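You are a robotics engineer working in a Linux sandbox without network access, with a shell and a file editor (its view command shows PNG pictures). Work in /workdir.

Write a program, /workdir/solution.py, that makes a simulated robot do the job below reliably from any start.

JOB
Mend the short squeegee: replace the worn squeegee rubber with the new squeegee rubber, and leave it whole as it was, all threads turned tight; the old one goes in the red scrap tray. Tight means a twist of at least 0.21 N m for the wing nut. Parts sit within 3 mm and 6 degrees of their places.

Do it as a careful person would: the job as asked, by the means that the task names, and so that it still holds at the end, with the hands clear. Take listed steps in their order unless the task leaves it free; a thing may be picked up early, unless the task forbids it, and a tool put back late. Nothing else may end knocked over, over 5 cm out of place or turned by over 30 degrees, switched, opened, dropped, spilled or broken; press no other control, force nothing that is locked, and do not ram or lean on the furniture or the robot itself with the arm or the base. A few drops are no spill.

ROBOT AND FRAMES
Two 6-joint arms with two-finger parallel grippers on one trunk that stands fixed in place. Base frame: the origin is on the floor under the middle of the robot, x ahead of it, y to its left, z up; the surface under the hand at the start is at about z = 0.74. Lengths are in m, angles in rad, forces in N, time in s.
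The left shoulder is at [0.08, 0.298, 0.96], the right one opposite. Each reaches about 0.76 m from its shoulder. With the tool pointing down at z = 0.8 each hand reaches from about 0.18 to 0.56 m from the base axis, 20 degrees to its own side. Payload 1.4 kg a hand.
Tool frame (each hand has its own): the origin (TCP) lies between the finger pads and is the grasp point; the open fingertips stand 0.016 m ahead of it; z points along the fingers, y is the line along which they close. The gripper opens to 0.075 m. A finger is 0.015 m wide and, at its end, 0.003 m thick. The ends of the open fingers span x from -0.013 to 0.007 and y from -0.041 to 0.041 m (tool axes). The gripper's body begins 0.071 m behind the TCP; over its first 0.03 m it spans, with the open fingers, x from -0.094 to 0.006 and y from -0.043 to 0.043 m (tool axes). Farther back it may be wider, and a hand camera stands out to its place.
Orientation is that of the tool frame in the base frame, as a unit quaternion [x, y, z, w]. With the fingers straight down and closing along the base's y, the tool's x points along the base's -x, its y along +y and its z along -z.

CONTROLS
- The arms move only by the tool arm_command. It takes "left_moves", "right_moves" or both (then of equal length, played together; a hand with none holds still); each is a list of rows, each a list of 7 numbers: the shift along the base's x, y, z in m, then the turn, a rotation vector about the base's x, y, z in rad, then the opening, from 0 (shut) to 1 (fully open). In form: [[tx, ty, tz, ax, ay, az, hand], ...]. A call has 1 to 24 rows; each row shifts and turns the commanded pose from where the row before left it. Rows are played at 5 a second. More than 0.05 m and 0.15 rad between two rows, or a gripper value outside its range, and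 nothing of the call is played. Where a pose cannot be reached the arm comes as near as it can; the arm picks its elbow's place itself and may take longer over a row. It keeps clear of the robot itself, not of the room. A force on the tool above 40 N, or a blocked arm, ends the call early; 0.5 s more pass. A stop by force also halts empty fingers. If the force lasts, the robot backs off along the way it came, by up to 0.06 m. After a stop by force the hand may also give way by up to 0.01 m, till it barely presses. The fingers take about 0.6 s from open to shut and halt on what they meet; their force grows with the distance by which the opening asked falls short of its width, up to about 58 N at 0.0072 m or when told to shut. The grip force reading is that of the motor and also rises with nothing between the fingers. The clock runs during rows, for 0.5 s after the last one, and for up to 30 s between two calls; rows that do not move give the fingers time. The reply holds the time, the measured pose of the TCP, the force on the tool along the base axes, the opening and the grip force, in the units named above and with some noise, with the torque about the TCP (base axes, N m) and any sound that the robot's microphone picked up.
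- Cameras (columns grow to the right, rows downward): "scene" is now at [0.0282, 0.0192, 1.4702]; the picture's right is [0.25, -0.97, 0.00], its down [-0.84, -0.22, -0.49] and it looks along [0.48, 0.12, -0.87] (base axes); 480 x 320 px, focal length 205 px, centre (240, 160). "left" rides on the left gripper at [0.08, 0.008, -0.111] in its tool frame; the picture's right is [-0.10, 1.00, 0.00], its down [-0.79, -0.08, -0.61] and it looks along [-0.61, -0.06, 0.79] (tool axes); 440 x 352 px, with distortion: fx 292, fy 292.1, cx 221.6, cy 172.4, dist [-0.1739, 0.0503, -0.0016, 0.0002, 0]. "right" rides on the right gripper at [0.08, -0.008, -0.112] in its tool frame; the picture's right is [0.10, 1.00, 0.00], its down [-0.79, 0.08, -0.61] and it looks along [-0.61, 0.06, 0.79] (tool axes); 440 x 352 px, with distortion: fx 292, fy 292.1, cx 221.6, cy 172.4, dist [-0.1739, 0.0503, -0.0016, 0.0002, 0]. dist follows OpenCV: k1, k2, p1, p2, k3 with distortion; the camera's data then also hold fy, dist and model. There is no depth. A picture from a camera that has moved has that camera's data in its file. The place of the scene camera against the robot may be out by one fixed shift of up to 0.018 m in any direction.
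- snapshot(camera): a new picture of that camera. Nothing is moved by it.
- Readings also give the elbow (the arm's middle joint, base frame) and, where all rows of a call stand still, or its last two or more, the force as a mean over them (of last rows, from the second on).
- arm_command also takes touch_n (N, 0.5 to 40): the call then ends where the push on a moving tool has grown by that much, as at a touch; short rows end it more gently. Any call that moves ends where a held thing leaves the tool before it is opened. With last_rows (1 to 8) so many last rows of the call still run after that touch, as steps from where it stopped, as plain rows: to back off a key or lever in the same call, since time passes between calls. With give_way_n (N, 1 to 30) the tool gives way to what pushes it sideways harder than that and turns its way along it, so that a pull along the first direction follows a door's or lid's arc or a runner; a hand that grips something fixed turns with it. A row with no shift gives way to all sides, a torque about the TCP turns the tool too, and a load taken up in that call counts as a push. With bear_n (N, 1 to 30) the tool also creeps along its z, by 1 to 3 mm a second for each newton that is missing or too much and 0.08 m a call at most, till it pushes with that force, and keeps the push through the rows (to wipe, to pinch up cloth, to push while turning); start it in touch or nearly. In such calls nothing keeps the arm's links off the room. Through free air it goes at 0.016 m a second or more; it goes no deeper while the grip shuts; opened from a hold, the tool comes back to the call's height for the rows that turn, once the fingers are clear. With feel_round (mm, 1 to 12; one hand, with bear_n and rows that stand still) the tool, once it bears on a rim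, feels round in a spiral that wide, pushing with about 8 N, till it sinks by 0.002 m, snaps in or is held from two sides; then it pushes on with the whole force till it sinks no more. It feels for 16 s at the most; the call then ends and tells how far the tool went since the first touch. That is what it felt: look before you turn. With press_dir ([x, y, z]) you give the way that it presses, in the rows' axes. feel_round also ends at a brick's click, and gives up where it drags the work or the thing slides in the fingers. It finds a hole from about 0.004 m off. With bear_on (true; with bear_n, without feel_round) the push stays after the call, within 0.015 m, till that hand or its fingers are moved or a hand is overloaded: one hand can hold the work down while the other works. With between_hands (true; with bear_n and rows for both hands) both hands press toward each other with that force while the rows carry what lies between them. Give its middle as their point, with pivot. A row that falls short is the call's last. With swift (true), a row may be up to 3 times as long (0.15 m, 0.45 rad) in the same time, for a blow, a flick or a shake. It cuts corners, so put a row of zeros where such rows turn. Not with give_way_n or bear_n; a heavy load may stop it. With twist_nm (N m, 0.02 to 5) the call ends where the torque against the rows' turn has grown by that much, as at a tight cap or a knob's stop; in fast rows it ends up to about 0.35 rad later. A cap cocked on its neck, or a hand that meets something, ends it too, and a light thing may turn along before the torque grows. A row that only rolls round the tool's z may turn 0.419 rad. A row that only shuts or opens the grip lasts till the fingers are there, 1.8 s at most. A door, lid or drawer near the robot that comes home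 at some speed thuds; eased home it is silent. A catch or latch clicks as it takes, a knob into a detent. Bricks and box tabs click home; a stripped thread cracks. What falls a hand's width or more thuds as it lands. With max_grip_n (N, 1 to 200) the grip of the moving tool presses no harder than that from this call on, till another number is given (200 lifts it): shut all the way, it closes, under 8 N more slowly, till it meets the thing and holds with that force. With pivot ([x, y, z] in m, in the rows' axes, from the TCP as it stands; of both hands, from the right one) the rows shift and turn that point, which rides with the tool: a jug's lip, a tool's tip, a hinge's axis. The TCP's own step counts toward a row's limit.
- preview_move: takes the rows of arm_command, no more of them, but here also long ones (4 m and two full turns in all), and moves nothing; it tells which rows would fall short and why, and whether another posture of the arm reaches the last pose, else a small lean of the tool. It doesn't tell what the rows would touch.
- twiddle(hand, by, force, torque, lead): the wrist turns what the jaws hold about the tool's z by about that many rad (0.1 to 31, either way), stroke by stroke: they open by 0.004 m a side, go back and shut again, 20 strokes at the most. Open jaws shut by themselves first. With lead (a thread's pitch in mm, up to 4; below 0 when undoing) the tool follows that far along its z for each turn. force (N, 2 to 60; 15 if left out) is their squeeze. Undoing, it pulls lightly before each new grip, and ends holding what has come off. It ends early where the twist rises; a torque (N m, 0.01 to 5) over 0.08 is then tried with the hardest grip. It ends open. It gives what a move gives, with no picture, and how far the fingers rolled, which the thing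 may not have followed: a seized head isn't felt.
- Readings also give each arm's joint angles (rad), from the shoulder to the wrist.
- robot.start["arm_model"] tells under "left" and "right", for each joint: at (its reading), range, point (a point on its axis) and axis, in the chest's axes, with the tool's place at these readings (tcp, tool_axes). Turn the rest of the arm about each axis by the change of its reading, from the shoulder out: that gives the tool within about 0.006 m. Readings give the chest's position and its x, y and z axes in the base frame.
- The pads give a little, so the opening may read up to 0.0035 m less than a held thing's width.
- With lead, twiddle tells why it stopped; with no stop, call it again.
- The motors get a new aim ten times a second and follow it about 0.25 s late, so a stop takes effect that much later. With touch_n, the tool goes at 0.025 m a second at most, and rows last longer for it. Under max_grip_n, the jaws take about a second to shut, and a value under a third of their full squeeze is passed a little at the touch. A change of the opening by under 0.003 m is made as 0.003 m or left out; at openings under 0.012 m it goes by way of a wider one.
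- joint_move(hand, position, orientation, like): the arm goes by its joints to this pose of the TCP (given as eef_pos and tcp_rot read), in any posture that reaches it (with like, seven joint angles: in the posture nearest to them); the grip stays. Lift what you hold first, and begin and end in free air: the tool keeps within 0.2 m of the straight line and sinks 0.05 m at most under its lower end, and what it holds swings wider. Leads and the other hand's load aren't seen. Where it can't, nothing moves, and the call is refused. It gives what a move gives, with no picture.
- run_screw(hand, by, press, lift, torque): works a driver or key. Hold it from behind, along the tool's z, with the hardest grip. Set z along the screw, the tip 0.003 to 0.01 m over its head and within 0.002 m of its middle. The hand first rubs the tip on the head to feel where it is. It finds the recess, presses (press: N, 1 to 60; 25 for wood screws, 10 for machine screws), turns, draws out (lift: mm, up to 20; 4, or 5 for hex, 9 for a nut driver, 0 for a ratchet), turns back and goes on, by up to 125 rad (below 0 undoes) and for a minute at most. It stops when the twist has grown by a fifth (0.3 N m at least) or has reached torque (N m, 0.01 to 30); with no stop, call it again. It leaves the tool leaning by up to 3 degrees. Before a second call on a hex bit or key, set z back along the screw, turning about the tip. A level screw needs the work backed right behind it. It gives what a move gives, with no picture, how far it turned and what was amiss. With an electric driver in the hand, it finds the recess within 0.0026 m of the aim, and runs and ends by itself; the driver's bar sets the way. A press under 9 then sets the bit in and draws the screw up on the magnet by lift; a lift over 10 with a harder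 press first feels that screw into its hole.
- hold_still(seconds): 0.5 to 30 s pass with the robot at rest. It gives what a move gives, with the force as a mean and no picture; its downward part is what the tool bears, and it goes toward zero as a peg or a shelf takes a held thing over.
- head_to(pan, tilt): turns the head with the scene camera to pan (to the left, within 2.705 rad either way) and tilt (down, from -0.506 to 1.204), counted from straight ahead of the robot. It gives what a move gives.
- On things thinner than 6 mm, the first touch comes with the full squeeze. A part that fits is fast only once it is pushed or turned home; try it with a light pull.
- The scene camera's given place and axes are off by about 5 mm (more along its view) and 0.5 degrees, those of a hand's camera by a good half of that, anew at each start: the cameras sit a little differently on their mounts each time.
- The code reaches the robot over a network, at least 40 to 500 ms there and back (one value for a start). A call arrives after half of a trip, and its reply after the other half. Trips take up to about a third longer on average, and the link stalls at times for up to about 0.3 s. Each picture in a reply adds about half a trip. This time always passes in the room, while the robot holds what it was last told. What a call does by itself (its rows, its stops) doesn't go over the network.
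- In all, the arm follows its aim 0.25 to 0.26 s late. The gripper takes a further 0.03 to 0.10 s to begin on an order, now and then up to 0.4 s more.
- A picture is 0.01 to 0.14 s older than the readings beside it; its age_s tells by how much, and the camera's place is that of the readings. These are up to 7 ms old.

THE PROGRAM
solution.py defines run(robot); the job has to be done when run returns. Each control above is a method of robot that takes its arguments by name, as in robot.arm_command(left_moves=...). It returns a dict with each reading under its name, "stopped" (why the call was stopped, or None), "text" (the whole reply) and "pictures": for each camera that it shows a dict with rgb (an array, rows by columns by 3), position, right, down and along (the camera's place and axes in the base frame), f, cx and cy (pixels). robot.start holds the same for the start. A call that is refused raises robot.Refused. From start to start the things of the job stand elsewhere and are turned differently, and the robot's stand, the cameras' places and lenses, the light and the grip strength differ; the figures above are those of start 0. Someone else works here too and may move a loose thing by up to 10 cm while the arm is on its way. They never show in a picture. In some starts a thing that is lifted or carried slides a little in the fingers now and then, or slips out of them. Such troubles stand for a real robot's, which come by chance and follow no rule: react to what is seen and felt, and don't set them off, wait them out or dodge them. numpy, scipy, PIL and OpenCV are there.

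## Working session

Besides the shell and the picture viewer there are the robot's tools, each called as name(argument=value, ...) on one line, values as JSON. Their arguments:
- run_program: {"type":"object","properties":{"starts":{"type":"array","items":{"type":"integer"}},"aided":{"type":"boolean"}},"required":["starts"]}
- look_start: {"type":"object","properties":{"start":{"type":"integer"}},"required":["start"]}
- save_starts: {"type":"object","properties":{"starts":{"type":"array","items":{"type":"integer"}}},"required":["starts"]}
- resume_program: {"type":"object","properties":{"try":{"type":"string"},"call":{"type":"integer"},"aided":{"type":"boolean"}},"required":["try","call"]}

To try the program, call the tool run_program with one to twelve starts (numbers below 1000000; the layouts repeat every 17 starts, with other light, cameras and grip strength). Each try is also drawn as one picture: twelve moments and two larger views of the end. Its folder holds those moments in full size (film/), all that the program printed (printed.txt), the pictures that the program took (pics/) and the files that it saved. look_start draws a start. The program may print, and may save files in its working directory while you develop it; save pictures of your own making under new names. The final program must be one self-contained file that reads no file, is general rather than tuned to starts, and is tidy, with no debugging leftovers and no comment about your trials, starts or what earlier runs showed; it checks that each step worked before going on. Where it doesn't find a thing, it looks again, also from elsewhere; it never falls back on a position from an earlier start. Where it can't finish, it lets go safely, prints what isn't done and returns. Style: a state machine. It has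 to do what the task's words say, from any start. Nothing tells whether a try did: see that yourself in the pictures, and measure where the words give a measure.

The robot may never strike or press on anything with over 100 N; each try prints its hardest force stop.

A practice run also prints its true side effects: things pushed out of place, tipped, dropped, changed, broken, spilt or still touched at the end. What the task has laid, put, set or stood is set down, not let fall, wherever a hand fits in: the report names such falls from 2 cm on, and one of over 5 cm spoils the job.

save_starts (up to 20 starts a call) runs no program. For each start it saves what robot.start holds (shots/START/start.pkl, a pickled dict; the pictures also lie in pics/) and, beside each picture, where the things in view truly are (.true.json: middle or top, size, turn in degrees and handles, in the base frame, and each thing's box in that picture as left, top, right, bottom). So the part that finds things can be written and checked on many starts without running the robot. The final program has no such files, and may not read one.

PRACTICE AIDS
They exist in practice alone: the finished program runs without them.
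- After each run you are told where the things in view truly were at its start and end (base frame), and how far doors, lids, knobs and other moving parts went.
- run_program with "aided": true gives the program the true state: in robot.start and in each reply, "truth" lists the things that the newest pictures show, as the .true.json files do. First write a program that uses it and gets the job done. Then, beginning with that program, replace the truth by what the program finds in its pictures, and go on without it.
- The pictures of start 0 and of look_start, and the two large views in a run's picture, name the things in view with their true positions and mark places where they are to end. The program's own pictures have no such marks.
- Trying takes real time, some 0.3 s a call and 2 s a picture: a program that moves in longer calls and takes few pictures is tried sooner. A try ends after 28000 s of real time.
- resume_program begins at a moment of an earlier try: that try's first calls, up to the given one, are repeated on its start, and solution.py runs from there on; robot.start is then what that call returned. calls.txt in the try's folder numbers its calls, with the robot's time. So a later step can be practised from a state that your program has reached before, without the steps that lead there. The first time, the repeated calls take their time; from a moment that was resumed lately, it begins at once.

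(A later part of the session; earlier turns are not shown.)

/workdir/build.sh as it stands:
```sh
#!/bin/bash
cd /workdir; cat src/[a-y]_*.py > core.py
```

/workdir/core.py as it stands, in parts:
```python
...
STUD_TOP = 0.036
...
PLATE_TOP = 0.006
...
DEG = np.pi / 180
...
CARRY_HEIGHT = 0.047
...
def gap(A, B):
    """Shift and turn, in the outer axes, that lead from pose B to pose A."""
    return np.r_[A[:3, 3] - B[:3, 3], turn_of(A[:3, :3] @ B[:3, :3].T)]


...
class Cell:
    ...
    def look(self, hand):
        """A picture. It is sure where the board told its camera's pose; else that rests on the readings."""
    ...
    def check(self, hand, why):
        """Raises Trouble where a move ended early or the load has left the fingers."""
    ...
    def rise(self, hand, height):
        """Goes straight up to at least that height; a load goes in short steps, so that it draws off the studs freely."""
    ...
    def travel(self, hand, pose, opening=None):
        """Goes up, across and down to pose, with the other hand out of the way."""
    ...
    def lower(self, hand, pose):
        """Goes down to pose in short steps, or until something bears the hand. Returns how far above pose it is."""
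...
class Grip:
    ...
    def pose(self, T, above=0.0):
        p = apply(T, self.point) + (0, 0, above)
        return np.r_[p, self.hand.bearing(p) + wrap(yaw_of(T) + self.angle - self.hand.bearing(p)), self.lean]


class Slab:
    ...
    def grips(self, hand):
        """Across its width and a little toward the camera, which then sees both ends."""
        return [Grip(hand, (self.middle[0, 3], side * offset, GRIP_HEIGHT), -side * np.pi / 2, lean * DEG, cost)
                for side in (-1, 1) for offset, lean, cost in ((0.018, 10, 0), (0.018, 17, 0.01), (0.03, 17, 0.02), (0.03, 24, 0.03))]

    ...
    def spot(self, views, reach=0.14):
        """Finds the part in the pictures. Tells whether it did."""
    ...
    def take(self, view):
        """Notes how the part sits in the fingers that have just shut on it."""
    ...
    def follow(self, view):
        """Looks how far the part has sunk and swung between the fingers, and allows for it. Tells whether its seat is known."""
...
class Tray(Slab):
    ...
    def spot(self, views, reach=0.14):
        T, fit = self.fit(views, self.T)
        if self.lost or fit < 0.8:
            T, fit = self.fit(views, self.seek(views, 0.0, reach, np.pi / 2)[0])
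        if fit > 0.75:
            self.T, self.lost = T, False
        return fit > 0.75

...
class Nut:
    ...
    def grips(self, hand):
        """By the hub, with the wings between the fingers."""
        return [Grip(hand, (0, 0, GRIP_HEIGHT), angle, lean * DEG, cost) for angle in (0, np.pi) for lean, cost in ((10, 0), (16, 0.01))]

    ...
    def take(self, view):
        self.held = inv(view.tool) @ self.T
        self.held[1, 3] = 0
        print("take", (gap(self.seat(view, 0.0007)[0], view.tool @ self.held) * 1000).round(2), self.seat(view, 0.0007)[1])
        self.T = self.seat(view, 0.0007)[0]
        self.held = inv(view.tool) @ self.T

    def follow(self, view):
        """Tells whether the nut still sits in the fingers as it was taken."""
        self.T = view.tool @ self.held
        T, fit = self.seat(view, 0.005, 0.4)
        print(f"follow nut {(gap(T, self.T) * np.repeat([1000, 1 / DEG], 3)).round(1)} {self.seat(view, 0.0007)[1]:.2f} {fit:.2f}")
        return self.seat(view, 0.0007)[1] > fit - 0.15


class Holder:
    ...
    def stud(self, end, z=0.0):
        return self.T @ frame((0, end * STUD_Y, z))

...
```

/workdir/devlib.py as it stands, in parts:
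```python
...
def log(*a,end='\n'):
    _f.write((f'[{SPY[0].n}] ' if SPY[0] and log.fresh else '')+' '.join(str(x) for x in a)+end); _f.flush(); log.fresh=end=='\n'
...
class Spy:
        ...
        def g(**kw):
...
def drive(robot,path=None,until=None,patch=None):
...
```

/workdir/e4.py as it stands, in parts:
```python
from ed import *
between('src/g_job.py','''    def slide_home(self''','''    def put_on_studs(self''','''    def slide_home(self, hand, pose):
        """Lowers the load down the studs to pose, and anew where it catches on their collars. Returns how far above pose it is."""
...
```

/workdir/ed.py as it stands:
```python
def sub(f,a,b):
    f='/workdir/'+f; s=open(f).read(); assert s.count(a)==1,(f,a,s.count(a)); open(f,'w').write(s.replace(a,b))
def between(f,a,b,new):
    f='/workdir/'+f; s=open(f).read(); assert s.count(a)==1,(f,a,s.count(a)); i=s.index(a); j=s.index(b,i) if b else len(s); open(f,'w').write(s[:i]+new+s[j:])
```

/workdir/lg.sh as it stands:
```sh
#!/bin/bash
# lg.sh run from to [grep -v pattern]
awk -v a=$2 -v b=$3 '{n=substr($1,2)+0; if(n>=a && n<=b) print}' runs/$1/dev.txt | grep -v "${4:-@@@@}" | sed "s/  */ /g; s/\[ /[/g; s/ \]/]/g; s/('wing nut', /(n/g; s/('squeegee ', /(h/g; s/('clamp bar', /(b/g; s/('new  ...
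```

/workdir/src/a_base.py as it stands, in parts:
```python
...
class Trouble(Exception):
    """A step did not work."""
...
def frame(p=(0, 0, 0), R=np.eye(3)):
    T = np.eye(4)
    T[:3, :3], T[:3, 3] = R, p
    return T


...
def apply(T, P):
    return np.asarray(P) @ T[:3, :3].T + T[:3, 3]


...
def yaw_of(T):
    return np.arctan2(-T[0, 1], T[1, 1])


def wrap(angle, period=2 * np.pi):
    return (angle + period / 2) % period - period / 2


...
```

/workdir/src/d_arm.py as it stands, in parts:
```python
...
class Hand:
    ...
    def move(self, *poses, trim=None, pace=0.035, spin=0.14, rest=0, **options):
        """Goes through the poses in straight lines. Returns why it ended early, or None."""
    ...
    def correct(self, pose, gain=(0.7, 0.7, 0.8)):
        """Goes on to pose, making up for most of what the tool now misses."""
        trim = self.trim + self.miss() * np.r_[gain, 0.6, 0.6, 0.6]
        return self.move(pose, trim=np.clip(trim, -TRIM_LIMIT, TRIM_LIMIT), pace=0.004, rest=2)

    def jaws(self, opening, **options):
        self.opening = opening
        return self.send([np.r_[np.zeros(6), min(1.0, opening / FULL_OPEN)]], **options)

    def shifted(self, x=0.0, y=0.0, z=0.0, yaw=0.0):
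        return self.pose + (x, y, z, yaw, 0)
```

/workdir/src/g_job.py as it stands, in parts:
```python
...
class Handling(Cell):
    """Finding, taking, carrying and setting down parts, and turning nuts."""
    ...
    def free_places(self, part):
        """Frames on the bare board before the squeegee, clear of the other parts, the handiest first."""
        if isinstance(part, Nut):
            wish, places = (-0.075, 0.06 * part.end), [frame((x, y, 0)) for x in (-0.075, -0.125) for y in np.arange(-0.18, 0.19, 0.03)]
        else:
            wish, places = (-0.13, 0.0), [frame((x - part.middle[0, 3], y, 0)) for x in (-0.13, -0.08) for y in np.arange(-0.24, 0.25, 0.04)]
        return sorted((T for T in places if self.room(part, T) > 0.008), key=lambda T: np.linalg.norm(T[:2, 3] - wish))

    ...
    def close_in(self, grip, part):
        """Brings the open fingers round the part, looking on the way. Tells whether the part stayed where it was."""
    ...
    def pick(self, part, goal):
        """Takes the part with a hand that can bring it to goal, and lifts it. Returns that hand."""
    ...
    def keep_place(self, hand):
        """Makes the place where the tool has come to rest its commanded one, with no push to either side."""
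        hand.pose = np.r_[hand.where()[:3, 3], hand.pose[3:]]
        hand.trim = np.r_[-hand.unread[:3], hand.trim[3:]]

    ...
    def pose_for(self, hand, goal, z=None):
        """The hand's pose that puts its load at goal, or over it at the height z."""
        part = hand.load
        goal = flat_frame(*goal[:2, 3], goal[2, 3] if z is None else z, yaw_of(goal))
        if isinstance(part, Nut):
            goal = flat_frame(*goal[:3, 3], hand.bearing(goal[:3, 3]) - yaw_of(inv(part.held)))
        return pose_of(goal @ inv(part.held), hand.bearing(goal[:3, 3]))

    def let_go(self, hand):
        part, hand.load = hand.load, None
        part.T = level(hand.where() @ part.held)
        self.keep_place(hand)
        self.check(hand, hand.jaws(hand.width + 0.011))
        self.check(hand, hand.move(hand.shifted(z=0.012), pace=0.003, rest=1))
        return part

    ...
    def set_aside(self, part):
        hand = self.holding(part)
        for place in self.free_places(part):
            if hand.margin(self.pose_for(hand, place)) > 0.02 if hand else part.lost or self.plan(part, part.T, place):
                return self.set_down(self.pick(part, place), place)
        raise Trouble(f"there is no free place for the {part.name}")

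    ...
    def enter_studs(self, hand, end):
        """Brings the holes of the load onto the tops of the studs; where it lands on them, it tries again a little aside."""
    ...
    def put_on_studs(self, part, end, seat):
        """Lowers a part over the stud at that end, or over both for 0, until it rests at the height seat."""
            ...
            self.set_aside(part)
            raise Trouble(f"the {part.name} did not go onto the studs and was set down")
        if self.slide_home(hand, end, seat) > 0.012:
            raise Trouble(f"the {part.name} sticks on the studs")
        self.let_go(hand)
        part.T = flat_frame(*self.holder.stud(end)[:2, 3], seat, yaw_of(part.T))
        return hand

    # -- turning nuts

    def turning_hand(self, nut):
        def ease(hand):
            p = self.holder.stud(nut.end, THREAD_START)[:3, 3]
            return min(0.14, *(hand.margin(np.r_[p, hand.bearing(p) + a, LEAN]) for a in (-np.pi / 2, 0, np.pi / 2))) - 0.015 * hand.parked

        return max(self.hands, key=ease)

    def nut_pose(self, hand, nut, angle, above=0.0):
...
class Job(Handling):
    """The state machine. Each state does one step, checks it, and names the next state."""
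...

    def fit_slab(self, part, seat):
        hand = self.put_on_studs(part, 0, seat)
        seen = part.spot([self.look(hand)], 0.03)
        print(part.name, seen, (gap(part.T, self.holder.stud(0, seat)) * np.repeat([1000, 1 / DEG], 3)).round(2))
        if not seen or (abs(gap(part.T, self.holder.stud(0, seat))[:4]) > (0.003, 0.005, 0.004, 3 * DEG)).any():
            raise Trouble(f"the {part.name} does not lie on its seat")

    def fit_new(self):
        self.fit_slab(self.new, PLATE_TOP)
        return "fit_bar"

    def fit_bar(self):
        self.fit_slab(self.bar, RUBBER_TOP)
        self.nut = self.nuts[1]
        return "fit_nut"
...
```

resume_program(try="036_start21", call=402, aided=true)

```text
start 21: the program ran to its end; ended at 1209 s after 574 calls; force stops 0; side effects: none; picture: runs/037_start21/film.png
truly, at the start (base frame, m): new squeegee rubber middle [0.369, 0.295, 0.761], turned -90.0 degrees; clamp bar middle [0.355, 0.06, 0.768], turned -90.0 degrees; wing nut middle [0.355, 0.105, 0.781], turned -90.0 degrees; wing nut middle [0.355, 0.015, 0.781], turned -90.0 degrees; worn squeegee rubber middle [0.343, 0.06, 0.759], turned -90.0 degrees; red scrap tray top [0.375, -0.18, 0.753], turned -90.0 degrees; squeegee work board middle [0.325, 0.06, 0.748], turned -90.0 degrees; squeegee holder middle [0.379, 0.06, 0.767], turned -90.0 degrees; red scrap tray middle [0.375, -0.18, 0.761], turned -90.0 degrees; squeegee leaflet middle [0.652, 0.143, 0.873], turned -83.0 degrees
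truly, at the end (base frame, m): new squeegee rubber middle [0.346, 0.062, 0.764], turned -88.0 degrees; clamp bar middle [0.226, 0.06, 0.753], turned -91.0 degrees; wing nut middle [0.28, 0.119, 0.758], turned 60.0 degrees; wing nut middle [0.281, 0.0, 0.758], turned 57.0 degrees; worn squeegee rubber middle [0.376, -0.183, 0.757], turned -89.0 degrees; red scrap tray top [0.376, -0.18, 0.753], turned -90.0 degrees; red scrap tray middle [0.376, -0.18, 0.761], turned -90.0 degrees; squeegee work board middle [0.325, 0.06, 0.748], turned -90.0 degrees; squeegee holder middle [0.381, 0.063, 0.772], turned -88.0 degrees; printed yellow t-shirt middle [0.391, 0.67, 0.775], its own corners (two of the hem, then the upper outer ends) [[0.472, 0.665, 0.742], [0.396, 0.647, 0.741], [0.375, 0.768, 0.741], [0.452, 0.597, 0.743]], the middle of its top edge [0.299, 0.723, 0.742], 17% lying open
given_up {('fit_new', -1): 8}
```

```bash
cd /workdir && W=170 ./lg.sh 037_start21 440 2000 "follow\|   look" | head -70
```

```text
[448] -- 0 int [0. 0. 0. -0. 0.] -0.1 [-0.48 0.53 6.05] [0.2 0.9 -0.1 -0.1 -0.2 0.2]
[462] -- 1 loose [0. -0. 0. -0. 0.] 1.6 [0.16 0.32 2.25] [0.5 -0.3 1.1 -0.7 -0.2 -0.]
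[474] -- 2 int [0.7 -0.2 0. 0. 0.] 8.9 [-3.19 4.16 8.46] [0.7 0. 8.7 -0.3 -0.5 0.1]
[481] 1 8.6 [-0.4 0.4 0.6] [-0.4 1.2 6.9 2.1 -0.5 0.8] [-0.45 -4.23 -0.13 -0.77 0.02 0.56]
[488] 2 8.0 [0.1 -0.8 0.6] [-0.5 -0.7 7.9 0.2 -0.3 0.7] [0.34 -3.14 -0.29 -1.16 0.09 -0.06]
[495] 3 9.0 [0.6 0.8 0.1] [0.3 1.1 8.9 0.2 -0.2 -0.1] [0.9 -1.49 -1.17 -0.71 0.01 0.74]
[502] 4 9.1 [-1.2 -0.2 -0.5] [-0.9 1.3 9.1 -0. 0.1 -0.2] [-0.92 -1.69 -0.67 -0.36 0.49 0.12]
[510] 5 8.4 [1.1 -0.7 -0.7] [-0.2 0.7 5. -4.3 -0. -0.8] [1.5 -3.56 -1.03 -0.63 -0.52 -0.09]
[515] 6 9.4 [-0.4 1.4 -0.2] [0.3 0.5 9. 0.5 -0.5 -0.6] [-0.58 -1.52 -0.44 0.1 -0.01 0.4]
[522] 7 10.1 [-0.7 -1.4 0.5] [0.2 0.1 9.1 1.3 -0.9 0.5] [-2.71 -4.11 0.09 -0.96 0.71 0.53]
[529] 8 9.2 [0. 0. 0.7] [0.3 0.2 7.5 2.2 -0.6 0.7] [-4.33 -3.56 -0.81 -1.67 1.32 0.47]
[535] 9 9.4 [-0.6 0.2 0.3] [-0.7 0.6 9. 0.5 -0. 0.4] [-3.64 -1.64 -0.63 -0.53 1.22 0.67]
[542] 10 9.0 [0.4 -0.8 -0.4] [-0.6 -0.1 7.6 -1.8 0.3 -0.2] [-1.32 -3.03 -0.77 -1.3 0.43 -0.18]
[548] 11 9.5 [0.3 1. -0.7] [-0.1 0.5 9.1 0.5 -0.4 -1.] [-1.25 -0.98 -0.14 -0.25 0.19 0.07]
[555] 12 9.1 [-1. -0.6 -0.4] [-0.6 0.7 8.8 0.4 -0.5 -0.3] [-2.67 -1.94 -0.07 -0.77 0.73 0.6]
[562] 13 10.0 [1.3 -0.3 0.3] [-0.2 1. 9.7 0.5 0.3 0.8] [0.87 -2.73 -0.65 -0.94 0.16 0.86]
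[569] 14 9.6 [-0.8 1.2 0.7] [-0.3 1. 9.3 -0.4 -0. 0.9] [-0.39 0.25 -0.87 -0.48 0.43 0.41]
[576] 15 8.7 [-0.2 -1.6 0.5] [-0.4 0.8 8.4 0.4 0. 0.7] [1.38 -0.81 -0.83 -0.39 -0.35 -0.01]
[576] => int 15 8.7
[589] -- 3 loose [-0.9 0.5 0. 0. 0.] 8.0 [-0.77 0.55 17.56] [-1.1 -0.2 4.9 -4. -0.2 -0.1]
[591] 1 [0. 0.1 1.9 0.3 -5.7 -0.] 0.8253968253968254
[591] => loose 1 1.9 0.3
[612] -- 4 int [-0.3 0.6 0. -0.2 0.] 1.9 [-2.54 2.01 4.11] [0.3 0.4 1.6 0.4 -5.8 -0.3]
[626] -- 5 loose [-0.1 -0.7 0. -0.1 0.] 1.7 [-3.27 2.8 0.77] [-0. -0. 1.7 0. -5.7 -0.2]
[642] -- 6 int [-0.6 -0.5 0. 0.3 0.] 1.1 [2.81 -2.3 2.14] [0.3 -0.3 0.9 0.2 -5.7 0.5]
[656] -- 7 loose [-0.4 -0. 0. 0.5 0.] 9.0 [1.93 -2.36 7.23] [0.1 -0.8 8.9 0.2 -5.8 0.3]
[658] 1 [0.4 -0.1 2.3 0.3 -7.6 -0.2] 0.8473282442748091
[658] => loose 1 2.3 0.3
[678] -- 8 int [0.9 0.4 0. 0. 0.] 9.3 [-4.89 4.1 7.02] [0.7 -0.2 9.1 0.3 -7.1 0.2]
[685] 1 8.8 [-0.4 0.4 0.6] [0.7 -0. 8.1 -0.8 -7.2 0.4] [-1.11 -1.61 0.02 -0.53 0.61 1.24]
[692] 2 8.8 [0.1 -0.8 0.6] [0.8 -0.3 7.2 -2. -7.5 0.5] [-2.68 -0.99 -0.1 -0.32 0.41 1.96]
[699] 3 8.8 [0.6 0.8 0.1] [0.5 0.1 6.2 -3.4 -7. 0.1] [-2.6 0.92 -0.05 0.21 0.44 1.66]
[706] 4 5.2 [-1.2 -0.2 -0.5] [0.6 0.2 4.9 0.4 -7.5 -0.4] [-4.54 1.12 -0.15 0.68 0.84 1.13]
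[713] 5 2.5 [1.1 -0.7 -0.7] [0.1 0.2 2.3 -0.3 -7.5 -0.7] [-4.28 -2.57 -0.61 -0.81 0.79 0.09]
[713] => int 5 2.5
[723] -- 9 loose [-0.4 -0.7 0. 0.5 0.] 21.9 [0.52 0.32 5.79] [0.4 -0.4 21.6 0.3 -7.7 -0.2]
[725] 1 [0.3 -0.7 1.8 0.7 -4.2 -0.3] 0.8214285714285714
[725] => loose 1 1.8 0.7
[751] -- 10 int [0. -0.8 0. 0.1 0.] 2.0 [-3.83 3.9 1.08] [0.7 -0.1 1.1 1.2 -5.3 0.1]
[763] -- 11 loose [0.6 0.2 0. 0.4 0.] 10.1 [-0.58 0.12 5.32] [0.8 0.9 9.1 1.3 -5.7 0.4]
[765] 1 [0.7 -0.2 4.4 -1.3 -3.9 0.3] 0.8421052631578947
[765] => loose 1 4.4 -1.3
[782] -- 12 int [-0.9 0.1 0. -0. 0.] 3.4 [3.18 -2.84 3.08] [1.2 -0.6 2.5 -1.2 -3.4 -0.2]
[794] -- 13 loose [-0.9 0.3 0. 0.4 0.] 21.4 [0.88 -0.86 7.98] [0.7 -0.5 15.4 -7.6 -3.1 0.2]
[796] 1 [1.7 0.5 6.8 0.7 -13. 0.3] 0.9262295081967213
[796] => loose 1 6.8 0.7
[804] -- 14 int [0.2 -0.5 0. 0.3 0.] 12.0 [0.37 -2.78 14.29] [-1.6 0.2 11.9 0.4 -13.2 1.8]
[810] 1 14.7 [-0.4 0.4 0.6] [-3.3 -0.1 14.5 0. -13.2 1.2] [12. -0.3 -0.59 -0.11 -3.36 -1.63]
[816] 2 16.9 [0.1 -0.8 0.6] [-3. 0.2 16.7 0.3 -13.9 0.2] [12. -1.23 -1.11 0.08 -4.2 -1.22]
[822] 3 19.0 [0.6 0.8 0.1] [-1.7 1. 18.7 0.4 -14.2 -0.3] [12. -0.85 -0.66 0.04 -3.95 -0.82]
[829] 4 19.3 [-1.2 -0.2 -0.5] [-0.7 1. 18.8 0.6 -13.8 -0.9] [12. -2.25 -0.67 -0.6 -2.8 -0.16]
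[835] 5 20.2 [1.1 -0.7 -0.7] [-1.9 1.7 19.7 0.5 -13.8 -0.7] [12. -3.73 -0.62 -0.95 -4.09 -0.23]
[842] 6 20.2 [-0.4 1.4 -0.2] [-1.9 1.8 20. 0.2 -14.1 -0.6] [12. -4.31 -0.16 -0.87 -3.69 0.26]
[849] 7 20.8 [-0.7 -1.4 0.5] [-2.6 -0.5 20.3 0.6 -13.7 -0.3] [12. -5.32 -0.67 -1.24 -3.93 2.29]
[855] 8 20.5 [0. 0. 0.7] [-2.5 -0.3 20.5 0. -13.8 0.] [12. -4.16 -0.98 -1.48 -4.52 4.09]
[862] 9 20.6 [-0.6 0.2 0.3] [-5.3 0.1 20.5 0.4 -14.3 1.6] [12. -2.95 0.1 -0.39 -4.58 0.4]
[869] 10 20.7 [0.4 -0.8 -0.4] [-2.2 -0.4 20.5 0.3 -14.1 -0.5] [12. -1.74 -0.86 -0.72 -3.54 0.39]
[876] 11 20.6 [0.3 1. -0.7] [-2.2 -0.3 20.6 -0. -13.9 -0.6] [12. 1.47 -0.94 0.67 -3.95 -0.51]
[883] 12 20.8 [-1. -0.6 -0.4] [-2.1 -0.1 20.5 0.4 -14.1 -0.5] [12. 2.82 -1.03 1.05 -3.75 0.23]
[890] 13 20.6 [1.3 -0.3 0.3] [-1.8 0.4 20.4 0.2 -14.1 -0.4] [12. 2.58 -1.11 0.43 -4.25 1.91]
[897] 14 20.4 [-0.8 1.2 0.7] [-2.6 1. 20.3 0.2 -13.9 0.5] [12. 4.95 -1.01 1.27 -4.58 3.34]
[904] 15 20.9 [-0.2 -1.6 0.5] [-3.6 1.3 20.2 1.1 -13.8 0.8] [12. 0.72 -1.1 0.33 -4.58 1.5]
[904] => int 15 20.9
[908] -- 15 loose [0. 0. 0. 0.3 0.] 21.1 [-4.61 0.07 14.96] [-3.9 1.3 20.7 0.7 -15. 0.8]
[910] 1 [2.7 2.2 14.5 -2.2 -19.6 2.5] 0.7777777777777778
[910] => loose 1 14.5 -2.2
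[915] fit the new rubber: the new rubber slipped out of the fingers
[918] === STATE fit_new -1 clock 1138.6 pics 90 real 769
[923] studs (-1,1): [1.52 1.09] 1.91 fit 0.23
[927] studs (-1,1): [1.44 1.4] 1.56 fit 0.21
```

```bash
cd /workdir && grep -h "new rubber True\|new rubber False" runs/03[46]*/dev.txt | cut -c1-100; echo; grep -h "clamp bar True\|clamp bar False" runs/03[46]*/dev.txt | cut -c1-100
```

```text
[466] new rubber True [-0.72  1.64  0.88  0.37 -0.33 -0.22]
[424] new rubber True [-0.01 -0.96  0.46 -0.14 -6.29  0.13]
[460] new rubber True [ 0.69  0.21  1.65  0.37 -6.98 -0.01]
[434] new rubber True [ 0.45  0.94  2.86  0.54 -7.02 -0.16]
[455] new rubber True [ 0.17  1.04  1.81  0.42 -6.49 -0.06]
[459] new rubber True [ 0.48  0.35  1.31  0.02 -7.15 -0.1 ]
[436] new rubber True [ 0.74  1.22  2.3   0.45 -7.05 -0.09]
[459] new rubber True [ 0.95  1.3   2.22  0.38 -6.62 -0.12]
[459] new rubber True [ 0.07  0.02  1.71  0.13 -7.42  0.03]
[455] new rubber True [  0.9    0.08   5.82   0.15 -11.07  -0.09]
[511] new rubber True [ 0.49  1.12  2.22  0.49 -6.87  0.07]
[450] new rubber True [ 0.94 -0.48  1.77  0.11 -6.56  0.21]
[442] new rubber True [ 0.62  0.65  2.27  0.55 -6.78  0.06]
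[430] new rubber True [-0.29  0.92 -0.01  0.32 -0.08  0.72]
[449] new rubber True [ 1.02  0.91  2.47  0.92 -3.9  -0.69]
[450] new rubber True [ 0.07  1.62  1.12  0.4  -0.65  0.36]
[588] new rubber True [ 1.32  2.18  1.04  0.24  0.06 -0.27]
[430] new rubber True [ 0.37  0.77  1.94  0.48 -6.83 -0.19]
[424] new rubber True [ 0.55  0.39  2.57  0.52 -6.92 -0.07]
[438] new rubber True [ 0.34  1.03  1.74  0.34 -5.12 -0.1 ]
[550] new rubber True [-0.5  -0.04  0.12  0.11 -0.16 -0.01]
[443] new rubber True [-0.26  0.08  0.64  0.27 -0.67  0.32]
[415] new rubber True [ 0.37 -0.53  1.83  0.42 -6.72 -0.24]
[435] new rubber True [ 0.55  1.18  2.2   0.43 -6.69  0.17]
[416] new rubber True [-0.32  0.96  1.14  0.51 -1.65 -0.08]

[510] clamp bar True [ 0.32 -0.33  0.28  0.18  0.05  0.19]
[471] clamp bar True [ 0.41 -0.73  0.18 -0.27  0.01 -0.01]
[509] clamp bar True [ 0.76  0.59  0.22  0.41  0.46 -0.03]
[480] clamp bar True [ 0.66 -0.21 -0.08  0.14  0.11  0.11]
[501] clamp bar True [ 0.73 -0.42  0.   -0.05  0.77 -0.06]
[506] clamp bar True [ 0.12  0.64 -0.88 -0.04 -2.94  0.25]
[480] clamp bar True [ 0.2  -1.04 -0.31  0.22  0.23 -0.51]
[504] clamp bar True [ 0.9  -0.02  0.25  0.16 -0.48  0.06]
[505] clamp bar True [-0.69  0.39 -1.1  -0.43 -0.    0.14]
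[557] clamp bar True [ 0.86 -0.15 -0.27  0.15  1.01 -0.01]
[497] clamp bar True [ 0.49  0.56 -0.31 -0.03  0.17 -0.16]
[496] clamp bar True [ 0.61  0.95  0.16 -0.05 -0.16 -0.22]
[477] clamp bar True [ 0.22 -0.87 -0.19  0.13 -0.21 -0.42]
[494] clamp bar True [-0.01 -0.05 -0.5  -0.03  0.01  0.11]
[497] clamp bar True [-0.48  0.3  -0.22  0.05 -0.51  0.02]
[635] clamp bar True [ 1.08 -0.02  0.64  0.36  0.07 -0.16]
[477] clamp bar True [ 0.41  0.34  0.08  0.28 -0.06  0.16]
[470] clamp bar True [-0.78 -0.46 -0.96 -0.19  0.2   0.1 ]
[487] clamp bar True [ 0.32  0.62  0.3   0.08 -0.1   0.11]
[598] clamp bar True [-0.42  0.64  0.06 -0.15  0.12  0.06]
[490] clamp bar True [ 0.2  -0.44  0.09  0.16  0.23 -0.16]
[462] clamp bar True [-0.13  1.55  0.07 -0.53 -0.4  -0.01]
[482] clamp bar True [ 0.81  1.01  0.39  0.19 -0.09 -0.  ]
[463] clamp bar True [-0.88 -1.3  -0.54  0.05  0.11 -0.28]
```

```bash
cd /workdir && for r in 036_start21 036_start19 036_start30; do a=$(grep "STATE scrap_old" runs/$r/dev.txt | head -1 | sed 's/^\[\([0-9]*\)\].*/\1/'); W=210 ./lg.sh $r $a $((a+34)) ; done; grep -h "slipped" runs/03[46]*/dev.txt
```

```text
[370] look r [-130.73 -16.68 10.3] miss [1.12 -0.19 3.53 0.18 -0.08 0.24] F [0.3 0.4 -2.6] w 0.0322 [(b[226,60,753],-91,0),(h[379,60,767],-90,0)]
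[370] === STATE scrap_old -1 clock 571.0 pics 49 real 730
[374] look r [-10.65 -18.36 39.04] miss [-0.85 0.36 -3.04 0.24 0.48 1.67] F [-0.6 -0.4 2.3] w 0.0614 [(old[343,60,759],-90,7),(h[379,60,767],-90,0),(t[375,-180,761],-90,0)]
[376] look r [-11.43 -17.48 23.25] miss [-0.85 0.47 -1.55 0.17 0.07 0.61] F [-0.49 -0.92 2.25] w 0.0614 [(old[343,60,759],-90,7),(h[379,60,767],-90,0),(t[375,-180,761],-90,0)]
[378] look r [-12.88 -19.78 8.8] miss [0.53 1.89 0.63 0.17 0.15 0.34] F [0.23 -0.2 3.41] w 0.0614 [(old[343,60,759],-90,7),(h[379,60,767],-90,0),(t[375,-180,761],-90,0)]
[380] look r [-11.4 -18.78 8.68] miss [-0.94 0.89 0.75 0.05 0.41 0.18] F [1.03 1.31 5.67] w 0.0444 [(old[344,61,760],-90,7),(h[379,60,767],-90,0),(t[375,-180,761],-90,0)]
[389] look r [-53.14 -222.31 48.25] miss [0.82 1.39 0.93 0.27 -0.37 1.57] F [4. 3.3 -2.4] w 0.0444 [(old[303,-142,799],-92,7),(t[375,-180,761],-90,0),(h[379,60,767],-90,0)]
[389] follow worn rubber [0. 0. -0.2 0.3 -0. 0.] 0.70 0.70
[392] look r [19.51 -259.63 50.8] miss [-1.84 -1.3 -1.33 -0.28 0.55 1.24] F [-2. 0.3 -0.2] w 0.0444 [(old[375,-179,802],-92,7),(t[375,-180,761],-90,0),(h[379,60,767],-90,0)]
[392] follow worn rubber [-0. 0. 0.1 0. -0. 0.] 0.72 0.72
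[392] tray [19.1 -245. 0.] 1.145915590261773
[395] look r [20. -263.85 32.64] miss [-0.67 -0.05 -1.22 -0.04 0.33 1.41] F [-0.8 0.6 1.4] w 0.0444 [(old[375,-183,783],-90,7),(t[375,-180,761],-90,0),(h[379,60,767],-90,0)]
[395] follow worn rubber [-0. -0. 0. -0.1 0. -0.] 0.70 0.70
[402] look r [19.32 -265.45 18.06] miss [-0.23 0.94 2.48 -0.02 -0.08 -0.25] F [0.1 0.3 -2.7] w 0.0554 [(old[375,-183,757],-89,0),(t[375,-180,761],-90,0),(h[379,60,767],-90,0)]
[402] old False [1.15 0.35 1.79 -1.41 0.66 -0.28]
[402] === STATE fit_new -1 clock 609.5 pics 57 real 776
[339] look l [-129.32 22.43 12.84] miss [-1.57 -1.9 1.05 0.23 0.5 -0.51] F [3.1 -2.9 -2.8] w 0.0321 [(b[275,111,753],-90,0),(h[429,110,767],-90,0)]
[339] === STATE scrap_old -1 clock 595.4 pics 45 real 744
[344] look r [-10.43 -20.09 38.45] miss [-1.07 2.09 -2.45 0.5 0.09 0.62] F [-0.9 0. 2.] w 0.061 [(old[393,109,759],-90,5),(h[429,110,767],-90,0),(t[425,-130,761],-90,0)]
[346] look r [-11.58 -18.44 20.41] miss [-1.22 1.94 -0.29 0.27 0.11 0.46] F [-2.33 -3.52 1.17] w 0.061 [(old[393,109,759],-90,5),(h[429,110,767],-90,0),(t[425,-130,761],-90,0)]
[348] look r [-11.66 -15.85 8.93] miss [-0.78 -0.35 -0.65 0.08 0.08 0.24] F [-0.43 -1.07 2.43] w 0.061 [(old[393,109,759],-90,5),(h[429,110,767],-90,0),(t[425,-130,761],-90,0)]
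[350] look r [-11.16 -14.88 9.56] miss [-1.28 -1.31 -1.28 -0.16 0.43 0.01] F [0.61 1.04 5.02] w 0.0443 [(old[394,110,760],-90,4),(h[429,110,767],-90,0),(t[425,-130,761],-90,0)]
[358] look r [-53.37 -222.12 50.38] miss [2.67 2.72 0.33 0.71 -0.79 0.47] F [3.5 3.2 -2.2] w 0.0441 [(old[352,-96,800],-90,4),(t[425,-130,761],-90,0),(h[429,110,767],-90,0)]
[358] follow worn rubber [0. -3. -0.3 -2.1 -0. -0.1] 0.61 0.70
[360] look r [21.41 -258.87 52.28] miss [-2.13 2.33 -1.81 0.14 0.48 0.5] F [-6. -0.7 -0.1] w 0.0441 [(old[426,-133,802],-90,3),(t[425,-130,761],-90,0),(h[429,110,767],-90,0)]
[360] follow worn rubber [0. 0. -0. 0.1 0. 0.] 0.66 0.67
[360] tray [19. -244. 0.] 1.1459155902617728
[363] look r [19.31 -259.92 35.03] miss [0.13 1.38 -2.53 0.17 -0.22 0.28] F [-1. 0.2 2.2] w 0.0441 [(old[424,-134,785],-89,3),(t[425,-130,761],-90,0),(h[429,110,767],-90,0)]
[363] follow worn rubber [0. -0. -0. -0.1 -0. -0.] 0.68 0.68
[371] look r [18.93 -260. 16.94] miss [-1.2 1.21 2.54 -0.34 0.26 -0.12] F [4. 2.5 -1.4] w 0.0551 [(old[423,-134,757],-89,0),(t[425,-130,761],-90,0),(h[429,110,767],-90,0)]
[371] old False [-0.56 -0.42 1.28 -1.5 -0.35 -0.27]
[371] === STATE fit_new -1 clock 640.8 pics 53 real 799
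[344] look r [-131.66 -18.98 10.62] miss [1.47 -0.34 3.66 0.11 -0.32 0.48] F [0.9 0.9 -3.1] w 0.0322 [(b[326,10,753],-90,0),(h[479,10,767],-90,0)]
[344] === STATE scrap_old -1 clock 573.6 pics 46 real 745
[348] look r [-11.29 -20.36 38.52] miss [-0.21 2.36 -2.52 0.47 0.33 0.36] F [-0.6 -0.9 1.6] w 0.0611 [(old[443,10,759],-90,1),(h[479,10,767],-90,0),(t[475,-230,761],-90,0)]
[350] look r [-12.28 -16.38 18.69] miss [0. 1.32 1.94 0.27 -0.15 0.3] F [-1.84 -1.94 0.95] w 0.0611 [(old[443,10,759],-90,1),(h[479,10,767],-90,0),(t[475,-230,761],-90,0)]
[352] look r [-11.72 -15.79 10.33] miss [-0.73 -0.21 -2.21 0.13 0.11 0.1] F [-0.45 -0.46 2.31] w 0.0611 [(old[443,10,759],-90,1),(h[479,10,767],-90,0),(t[475,-230,761],-90,0)]
[354] look r [-11.86 -16.02 9.65] miss [-0.59 0.01 -1.52 -0.06 0.12 0.13] F [3.73 2.91 5.24] w 0.0442 [(old[443,10,759],-90,2),(h[479,10,767],-90,0),(t[475,-230,761],-90,0)]
[362] look r [-54.37 -220.5 52.69] miss [2.19 1.18 -2.05 0.23 -0.82 0.08] F [5.3 2.1 -1.8] w 0.0442 [(old[401,-193,802],-91,1),(t[475,-230,761],-90,0),(h[479,10,767],-90,0)]
[362] follow worn rubber [-0. -2.3 1.3 -0.3 0. 0.] 0.58 0.70
[365] look r [19.2 -257.25 51.86] miss [-1.36 0.2 -2.56 -0.53 0.36 0.15] F [-3.6 -0.6 -0.2] w 0.0442 [(old[475,-230,802],-91,2),(t[475,-230,761],-90,0),(h[479,10,767],-90,0)]
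[365] follow worn rubber [0. 0. 0. -0. 0. 0.] 0.73 0.73
[365] tray [20.1 -244.9 0.] 0.5729577951309501
[368] look r [19.44 -258.26 32.91] miss [0.74 -0.72 -1.61 -0.48 -0.01 0.14] F [-1.7 -0.6 0.8] w 0.0442 [(old[475,-231,783],-90,1),(t[475,-230,761],-90,0),(h[479,10,767],-90,0)]
[368] follow worn rubber [0. 0. 0. -0. 0. 0.] 0.71 0.71
[376] look r [19.68 -258.51 16.15] miss [-0.28 -0.06 3.67 -0.07 0.35 -0.12] F [4.1 1.1 -3.5] w 0.0551 [(old[475,-231,757],-89,0),(t[475,-230,761],-90,0),(h[479,10,767],-90,0)]
[376] old False [-0.55 1.77 1.69 -0.99 1.27 0.2]
[376] === STATE fit_new -1 clock 614.4 pics 54 real 795
[339] take the clamp bar off: the clamp bar slipped out of the fingers
[405] fit the new rubber: the new rubber slipped out of the fingers
[365] put the worn rubber in the scrap tray: the worn rubber slipped out of the fingers
[336] take the clamp bar off: the clamp bar slipped out of the fingers
[418] fit the new rubber: the new rubber slipped out of the fingers
```

```bash
cd /workdir && cat > /tmp/p1.py <<'EOF'
import sys; sys.path.insert(0,'/workdir')
from ed import *
sub('src/g_job.py','''wish, places = (-0.075, 0.06 * part.end), [frame((x, y, 0)) for x in (-0.075, -0.125) for y in np.arange(-0.18, 0.19, 0.03)]''',
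 '''wish, places = (-0.13, 0.06 * part.end), [frame((x, y, 0)) for x in (-0.13, -0.08) for y in np.arange(-0.18, 0.19, 0.03)]''')
sub('src/g_job.py','''wish, places = (-0.13, 0.0), [frame((x - part.middle[0, 3], y, 0)) for x in (-0.13, -0.08) for y in np.arange(-0.24, 0.25, 0.04)]''',
 '''wish, places = (-0.08, 0.0), [frame((x - part.middle[0, 3], y, 0)) for x in (-0.08, -0.13) for y in np.arange(-0.24, 0.25, 0.04)]''')
between('src/g_job.py','''    def fit_slab(self, part, seat):''','''    def fit_new(self):''','''    def fit_slab(self, part, seat):
        hand = self.put_on_studs(part, 0, seat)
        for _ in range(6):
            seen = part.spot([self.look(hand)], 0.03)
            off = gap(part.T, self.holder.stud(0, seat))
            print(part.name, seen, (off * np.repeat([1000, 1 / DEG], 3)).round(2))
            if not seen or abs(off[:2]).max() > 0.005:
                break
            if abs(off[2]) < 0.004 and abs(off[3]) < 3 * DEG:
                return
            self.press_down(hand, part, seat)
        raise Trouble(f"the {part.name} does not lie on its seat")

''')
sub('src/g_job.py','''    # -- turning nuts
''','''    def press_down(self, hand, part, seat):
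        """Presses a slab that hangs on the studs down with the fingertips, nearer to the stud at which it is higher."""
        heights = apply(part.T, part.holes)[:, 2]
        point = apply(self.holder.T, (0.002, np.clip(5 * (heights[1] - heights[0]), -0.015, 0.015), heights.max() + part.height))
        self.travel(hand, np.r_[point + (0, 0, 0.015), hand.pose[3], 0], 0.004)
        self.look(hand)
        self.check(hand, hand.correct(np.r_[point + (0, 0, 0.006), hand.pose[3:]]))
        print("press", self.lower(hand, np.r_[point[:2], seat + part.height - 0.002, hand.pose[3:]]), hand.force)
        self.keep_place(hand)
        self.check(hand, hand.move(hand.shifted(z=0.012), pace=0.003))
        hand.opening = part.opening
        self.check(hand, hand.move(part.grips(hand)[np.sin(hand.pose[3] - yaw_of(part.T)) < 0 and 4].pose(part.T, 0.03), pace=0.006, rest=1))

    # -- turning nuts
''')
EOF
python /tmp/p1.py && ./build.sh && sed -n 1,140p src/c_board.py | grep -n "def \|class "
```

```text
3:class Board:
8:    def __init__(self):
14:    def top_view(self, view):
30:    def shifts(self, A, B):
43:        def mean(X):
60:    def solve(terms, spread, pull):
74:    def draw(self):
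88:    def match_specks(self, view, reach):
128:    def locate(self, view, reach):
```

```bash
cd /workdir && cat > /tmp/p2.py <<'EOF'
import sys; sys.path.insert(0,'/workdir')
from ed import *
between('src/g_job.py','''    def press_down(self, hand, part, seat):''','''    # -- turning nuts''','''    def press_down(self, hand, part, seat):
        """Presses a slab that hangs on the studs down with the fingertips, nearer to the stud at which it is higher."""
        heights, lookout = apply(part.T, part.holes)[:, 2], np.r_[hand.pose[:2], STUD_TOP, hand.pose[3:]]
        point = apply(self.holder.T, (0.002, np.clip(5 * (heights[1] - heights[0]), -0.015, 0.015), heights.max() + part.height))
        self.travel(hand, np.r_[point + (0, 0, 0.015), hand.pose[3:]], 0.004)
        self.look(hand)
        self.check(hand, hand.correct(np.r_[point + (0, 0, 0.006), hand.pose[3:]]))
        print("press", self.lower(hand, np.r_[point[:2], seat + part.height - 0.002, hand.pose[3:]]), hand.force)
        self.travel(hand, lookout, part.opening)

''')
EOF
python /tmp/p2.py && ./build.sh && cat > solution.py <<'EOF'
import sys; sys.path.insert(0,'/workdir')
from devlib import *
rng=np.random.default_rng(2)
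def catch(self,hand,end,seat):
    part=hand.load
    for trial in range(12):
        bias=np.r_[rng.uniform(-0.0015,0.0015,2),0,rng.uniform(-0.7,0.7)*DEG,0]
        pose=self.pose_for(hand,self.holder.stud(0),seat-0.0015)+bias
        hand.correct(np.r_[pose[:2],hand.pose[2],pose[3:]],(0.8,0.8,0))
        self.lower(hand,pose); part.follow(self.look(hand)); s=apply(part.T, part.holes)[:, 2].max() - seat
        log('--',trial,(bias*[1e3,1e3,1,1/DEG,1]).round(1),'%.1f'%(s*1e3),hand.force,(gap(part.T,self.holder.stud(0,seat))*U).round(1))
        if s>0.004: return 0
        self.keep_place(hand); self.rise(hand,0.031); part.follow(self.look(hand))
    return 0
def fit_new(self):
    part,seat=self.new,PLATE_TOP
    for rep in range(8):
        if rep==0: hand=self.put_on_studs(part,0,seat)
        else:
            catch(self,hand,0,seat); self.let_go(hand)
        for k in range(4):
            seen=part.spot([self.look(hand)],0.03); off=gap(part.T,self.holder.stud(0,seat))
            log('== rep',rep,k,seen,(off*U).round(1))
            if abs(off[2])<0.004 and abs(off[3])<3*DEG and k: break
            self.press_down(hand,part,seat)
        else: break
        # take it again, pressed flat by the grip's own push
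        grip=[g for g in part.grips(hand) if abs(wrap(g.pose(part.T)[3]-hand.pose[3]))<1][0]
        self.close_in(grip,part); hand.jaws(0,max_grip_n=200); part.take(self.look(hand)); hand.load=part
        tilt=gap(part.T,self.holder.stud(0,seat))[4]
        self.keep_place(hand); self.rise(hand,0.05)
        # lay it on the board and take it flat
        self.set_aside(part); hand=self.pick(part,self.holder.stud(0,seat))
        self.travel(hand, self.pose_for(hand, self.holder.stud(0), CARRY_HEIGHT))
        if not self.enter_studs(hand,0): break
    raise RuntimeError
def run(robot):
    Handling.slide_home=catch; Job.fit_new=fit_new
    drive(robot,'/workdir/runs/036_start21/s_402.pkl')
EOF
```

```text
(no output)
```

resume_program(try="036_start21", call=402, aided=true)

```text
start 21: the program ran to its end; ended at 1487 s after 756 calls; force stops 0; side effects: squeegee rubber is still touched; picture: runs/038_start21/film.png
truly, at the start (base frame, m): new squeegee rubber middle [0.369, 0.295, 0.761], turned -90.0 degrees; clamp bar middle [0.355, 0.06, 0.768], turned -90.0 degrees; wing nut middle [0.355, 0.105, 0.781], turned -90.0 degrees; wing nut middle [0.355, 0.015, 0.781], turned -90.0 degrees; worn squeegee rubber middle [0.343, 0.06, 0.759], turned -90.0 degrees; red scrap tray top [0.375, -0.18, 0.753], turned -90.0 degrees; squeegee work board middle [0.325, 0.06, 0.748], turned -90.0 degrees; squeegee holder middle [0.379, 0.06, 0.767], turned -90.0 degrees; red scrap tray middle [0.375, -0.18, 0.761], turned -90.0 degrees; squeegee leaflet middle [0.652, 0.143, 0.873], turned -83.0 degrees
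truly, at the end (base frame, m): new squeegee rubber middle [0.342, 0.06, 0.784], turned -90.0 degrees; clamp bar middle [0.226, 0.06, 0.753], turned -91.0 degrees; wing nut middle [0.28, 0.119, 0.758], turned 60.0 degrees; worn squeegee rubber middle [0.375, -0.183, 0.757], turned -89.0 degrees; red scrap tray top [0.375, -0.18, 0.753], turned -90.0 degrees; squeegee work board middle [0.325, 0.06, 0.748], turned -90.0 degrees; squeegee holder middle [0.379, 0.06, 0.767], turned -90.0 degrees; red scrap tray middle [0.375, -0.18, 0.761], turned -90.0 degrees; squeegee leaflet middle [0.652, 0.143, 0.873], turned -83.0 degrees
EXC
```

```bash
cd /workdir && W=170 ./lg.sh 038_start21 402 2000 "follow\|   look\|over studs" | head -70; tail -5 runs/038_start21/dev.txt
```

```text
[402] === STATE fit_new -1 clock 0 pics 0 real 0
[408] studs (-1,1): [-0.57 0.72] -0.23 fit 0.41
[448] -- 0 [-0.7 -0.6 0. 0.4 0.] 0.5 [1.19 -1.69 8.51] [-0.1 0.1 0.4 0.2 -0. 0.6]
[460] -- 1 [-1.2 0.3 0. 0.3 0.] 9.3 [-3.19 1.68 9.21] [-0.8 1. 9.1 -0.3 -0.6 0.3]
[463] == rep 0 0 True [0.8 0.7 7.5 0.1 -10.5 0.2]
[473] press 0.003773593350716307 [-2.44 2.37 11.34]
[477] == rep 0 1 True [1. 1.1 1.5 0.5 -1.4 0.2]
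[546] -- 0 [-0.9 -1.3 0. -0.3 0.] 8.7 [-2.86 4.39 13.4] [-0.6 -1.2 8.5 -0.2 -0. -0.]
[549] == rep 1 0 True [1.1 0.3 3. 0.5 -7.5 0.1]
[558] press 0.0031687098854472125 [-2.1 2.04 10.48]
[562] == rep 1 1 True [1.2 0.4 1.7 0.6 -0.5 0.1]
[632] -- 0 [0.5 0.2 0. -0.5 0.] -0.2 [-0.54 0.61 7.55] [0.8 0.3 -0.2 -0.1 -0.1 -0.5]
[646] -- 1 [-0.2 0.5 0. -0.1 0.] 8.9 [-1.36 1.81 10.33] [-0.1 -0.1 8.4 -0.7 -0.1 0.1]
[649] == rep 2 0 True [0.8 0.4 1.9 0.2 -5.7 0.1]
[658] press 0.00342138845342879 [1.74 -1.33 12.01]
[662] == rep 2 1 True [1. 0.6 2.9 0.6 -6.1 -0.]
[728] -- 0 [0.4 1.4 0. 0.3 0.] 9.4 [-4.43 3.71 13.95] [-0.1 1.3 9.1 0.3 0.1 0.3]
[731] == rep 3 0 True [1.4 0.4 5.2 -0. -10.9 0.1]
[741] press 0.0032642756866083106 [-3.19 2.4 11.39]
[745] == rep 3 1 True [1.7 0.6 2.2 0.6 -3. 0.1]
[811] -- 0 [-0.3 -0.9 0. -0.2 0.] 8.9 [1.17 -2.34 12.77] [-0.3 -1.1 8.7 -0.2 -0.4 0.1]
[814] == rep 4 0 True [1.5 -0.4 9. -0.3 -10.8 0.2]
[825] press 0.0030301597419376356 [-3.73 3.58 13.06]
[829] == rep 4 1 True [1.5 -0.4 2.9 0.7 -7. -0.]
[897] -- 0 [0. 1.2 0. 0.4 0.] 8.5 [-2.41 2.69 13.49] [-0.1 0.6 8.3 0.2 0.3 0.6]
[900] == rep 5 0 True [1.4 0.5 2.6 0.4 -7. 0.2]
[909] press 0.002805946943940143 [1.05 -0.94 14.76]
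[913] == rep 5 1 True [1.6 0.7 1.9 0.6 -0.4 0.1]
[991] -- 0 [-0.5 1.3 0. -0. 0.] 9.2 [-4.08 0.88 12.94] [0.2 0.9 9. 0.2 -0.5 -0.1]
[994] == rep 6 0 True [1.5 0.6 8.5 -0.2 -11. 0.2]
[1005] press 0.00345726683478474 [-0.47 0.76 10.53]
[1009] == rep 6 1 True [1.7 1.5 3.3 0.5 -7.2 0.1]
[1087] -- 0 [0.6 -1.2 0. -0.6 0.] 8.6 [-1.8 2.13 9.66] [0.7 -1. 7.5 -1.4 0. -0.6]
[1090] == rep 7 0 True [1.4 -0.4 2.6 0.4 -7.1 0.2]
[1099] press 0.003190774406355514 [-0.24 0.56 9.31]
[1103] == rep 7 1 True [1.4 -0.3 2.9 0.6 -7.1 0.2]
[1158] Traceback (most recent call last):
                 ~~~~~~~~~~~~~~~~~~~~~~~~~^^
  File "solution.py", line 36, in fit_new
    raise RuntimeError
RuntimeError
```

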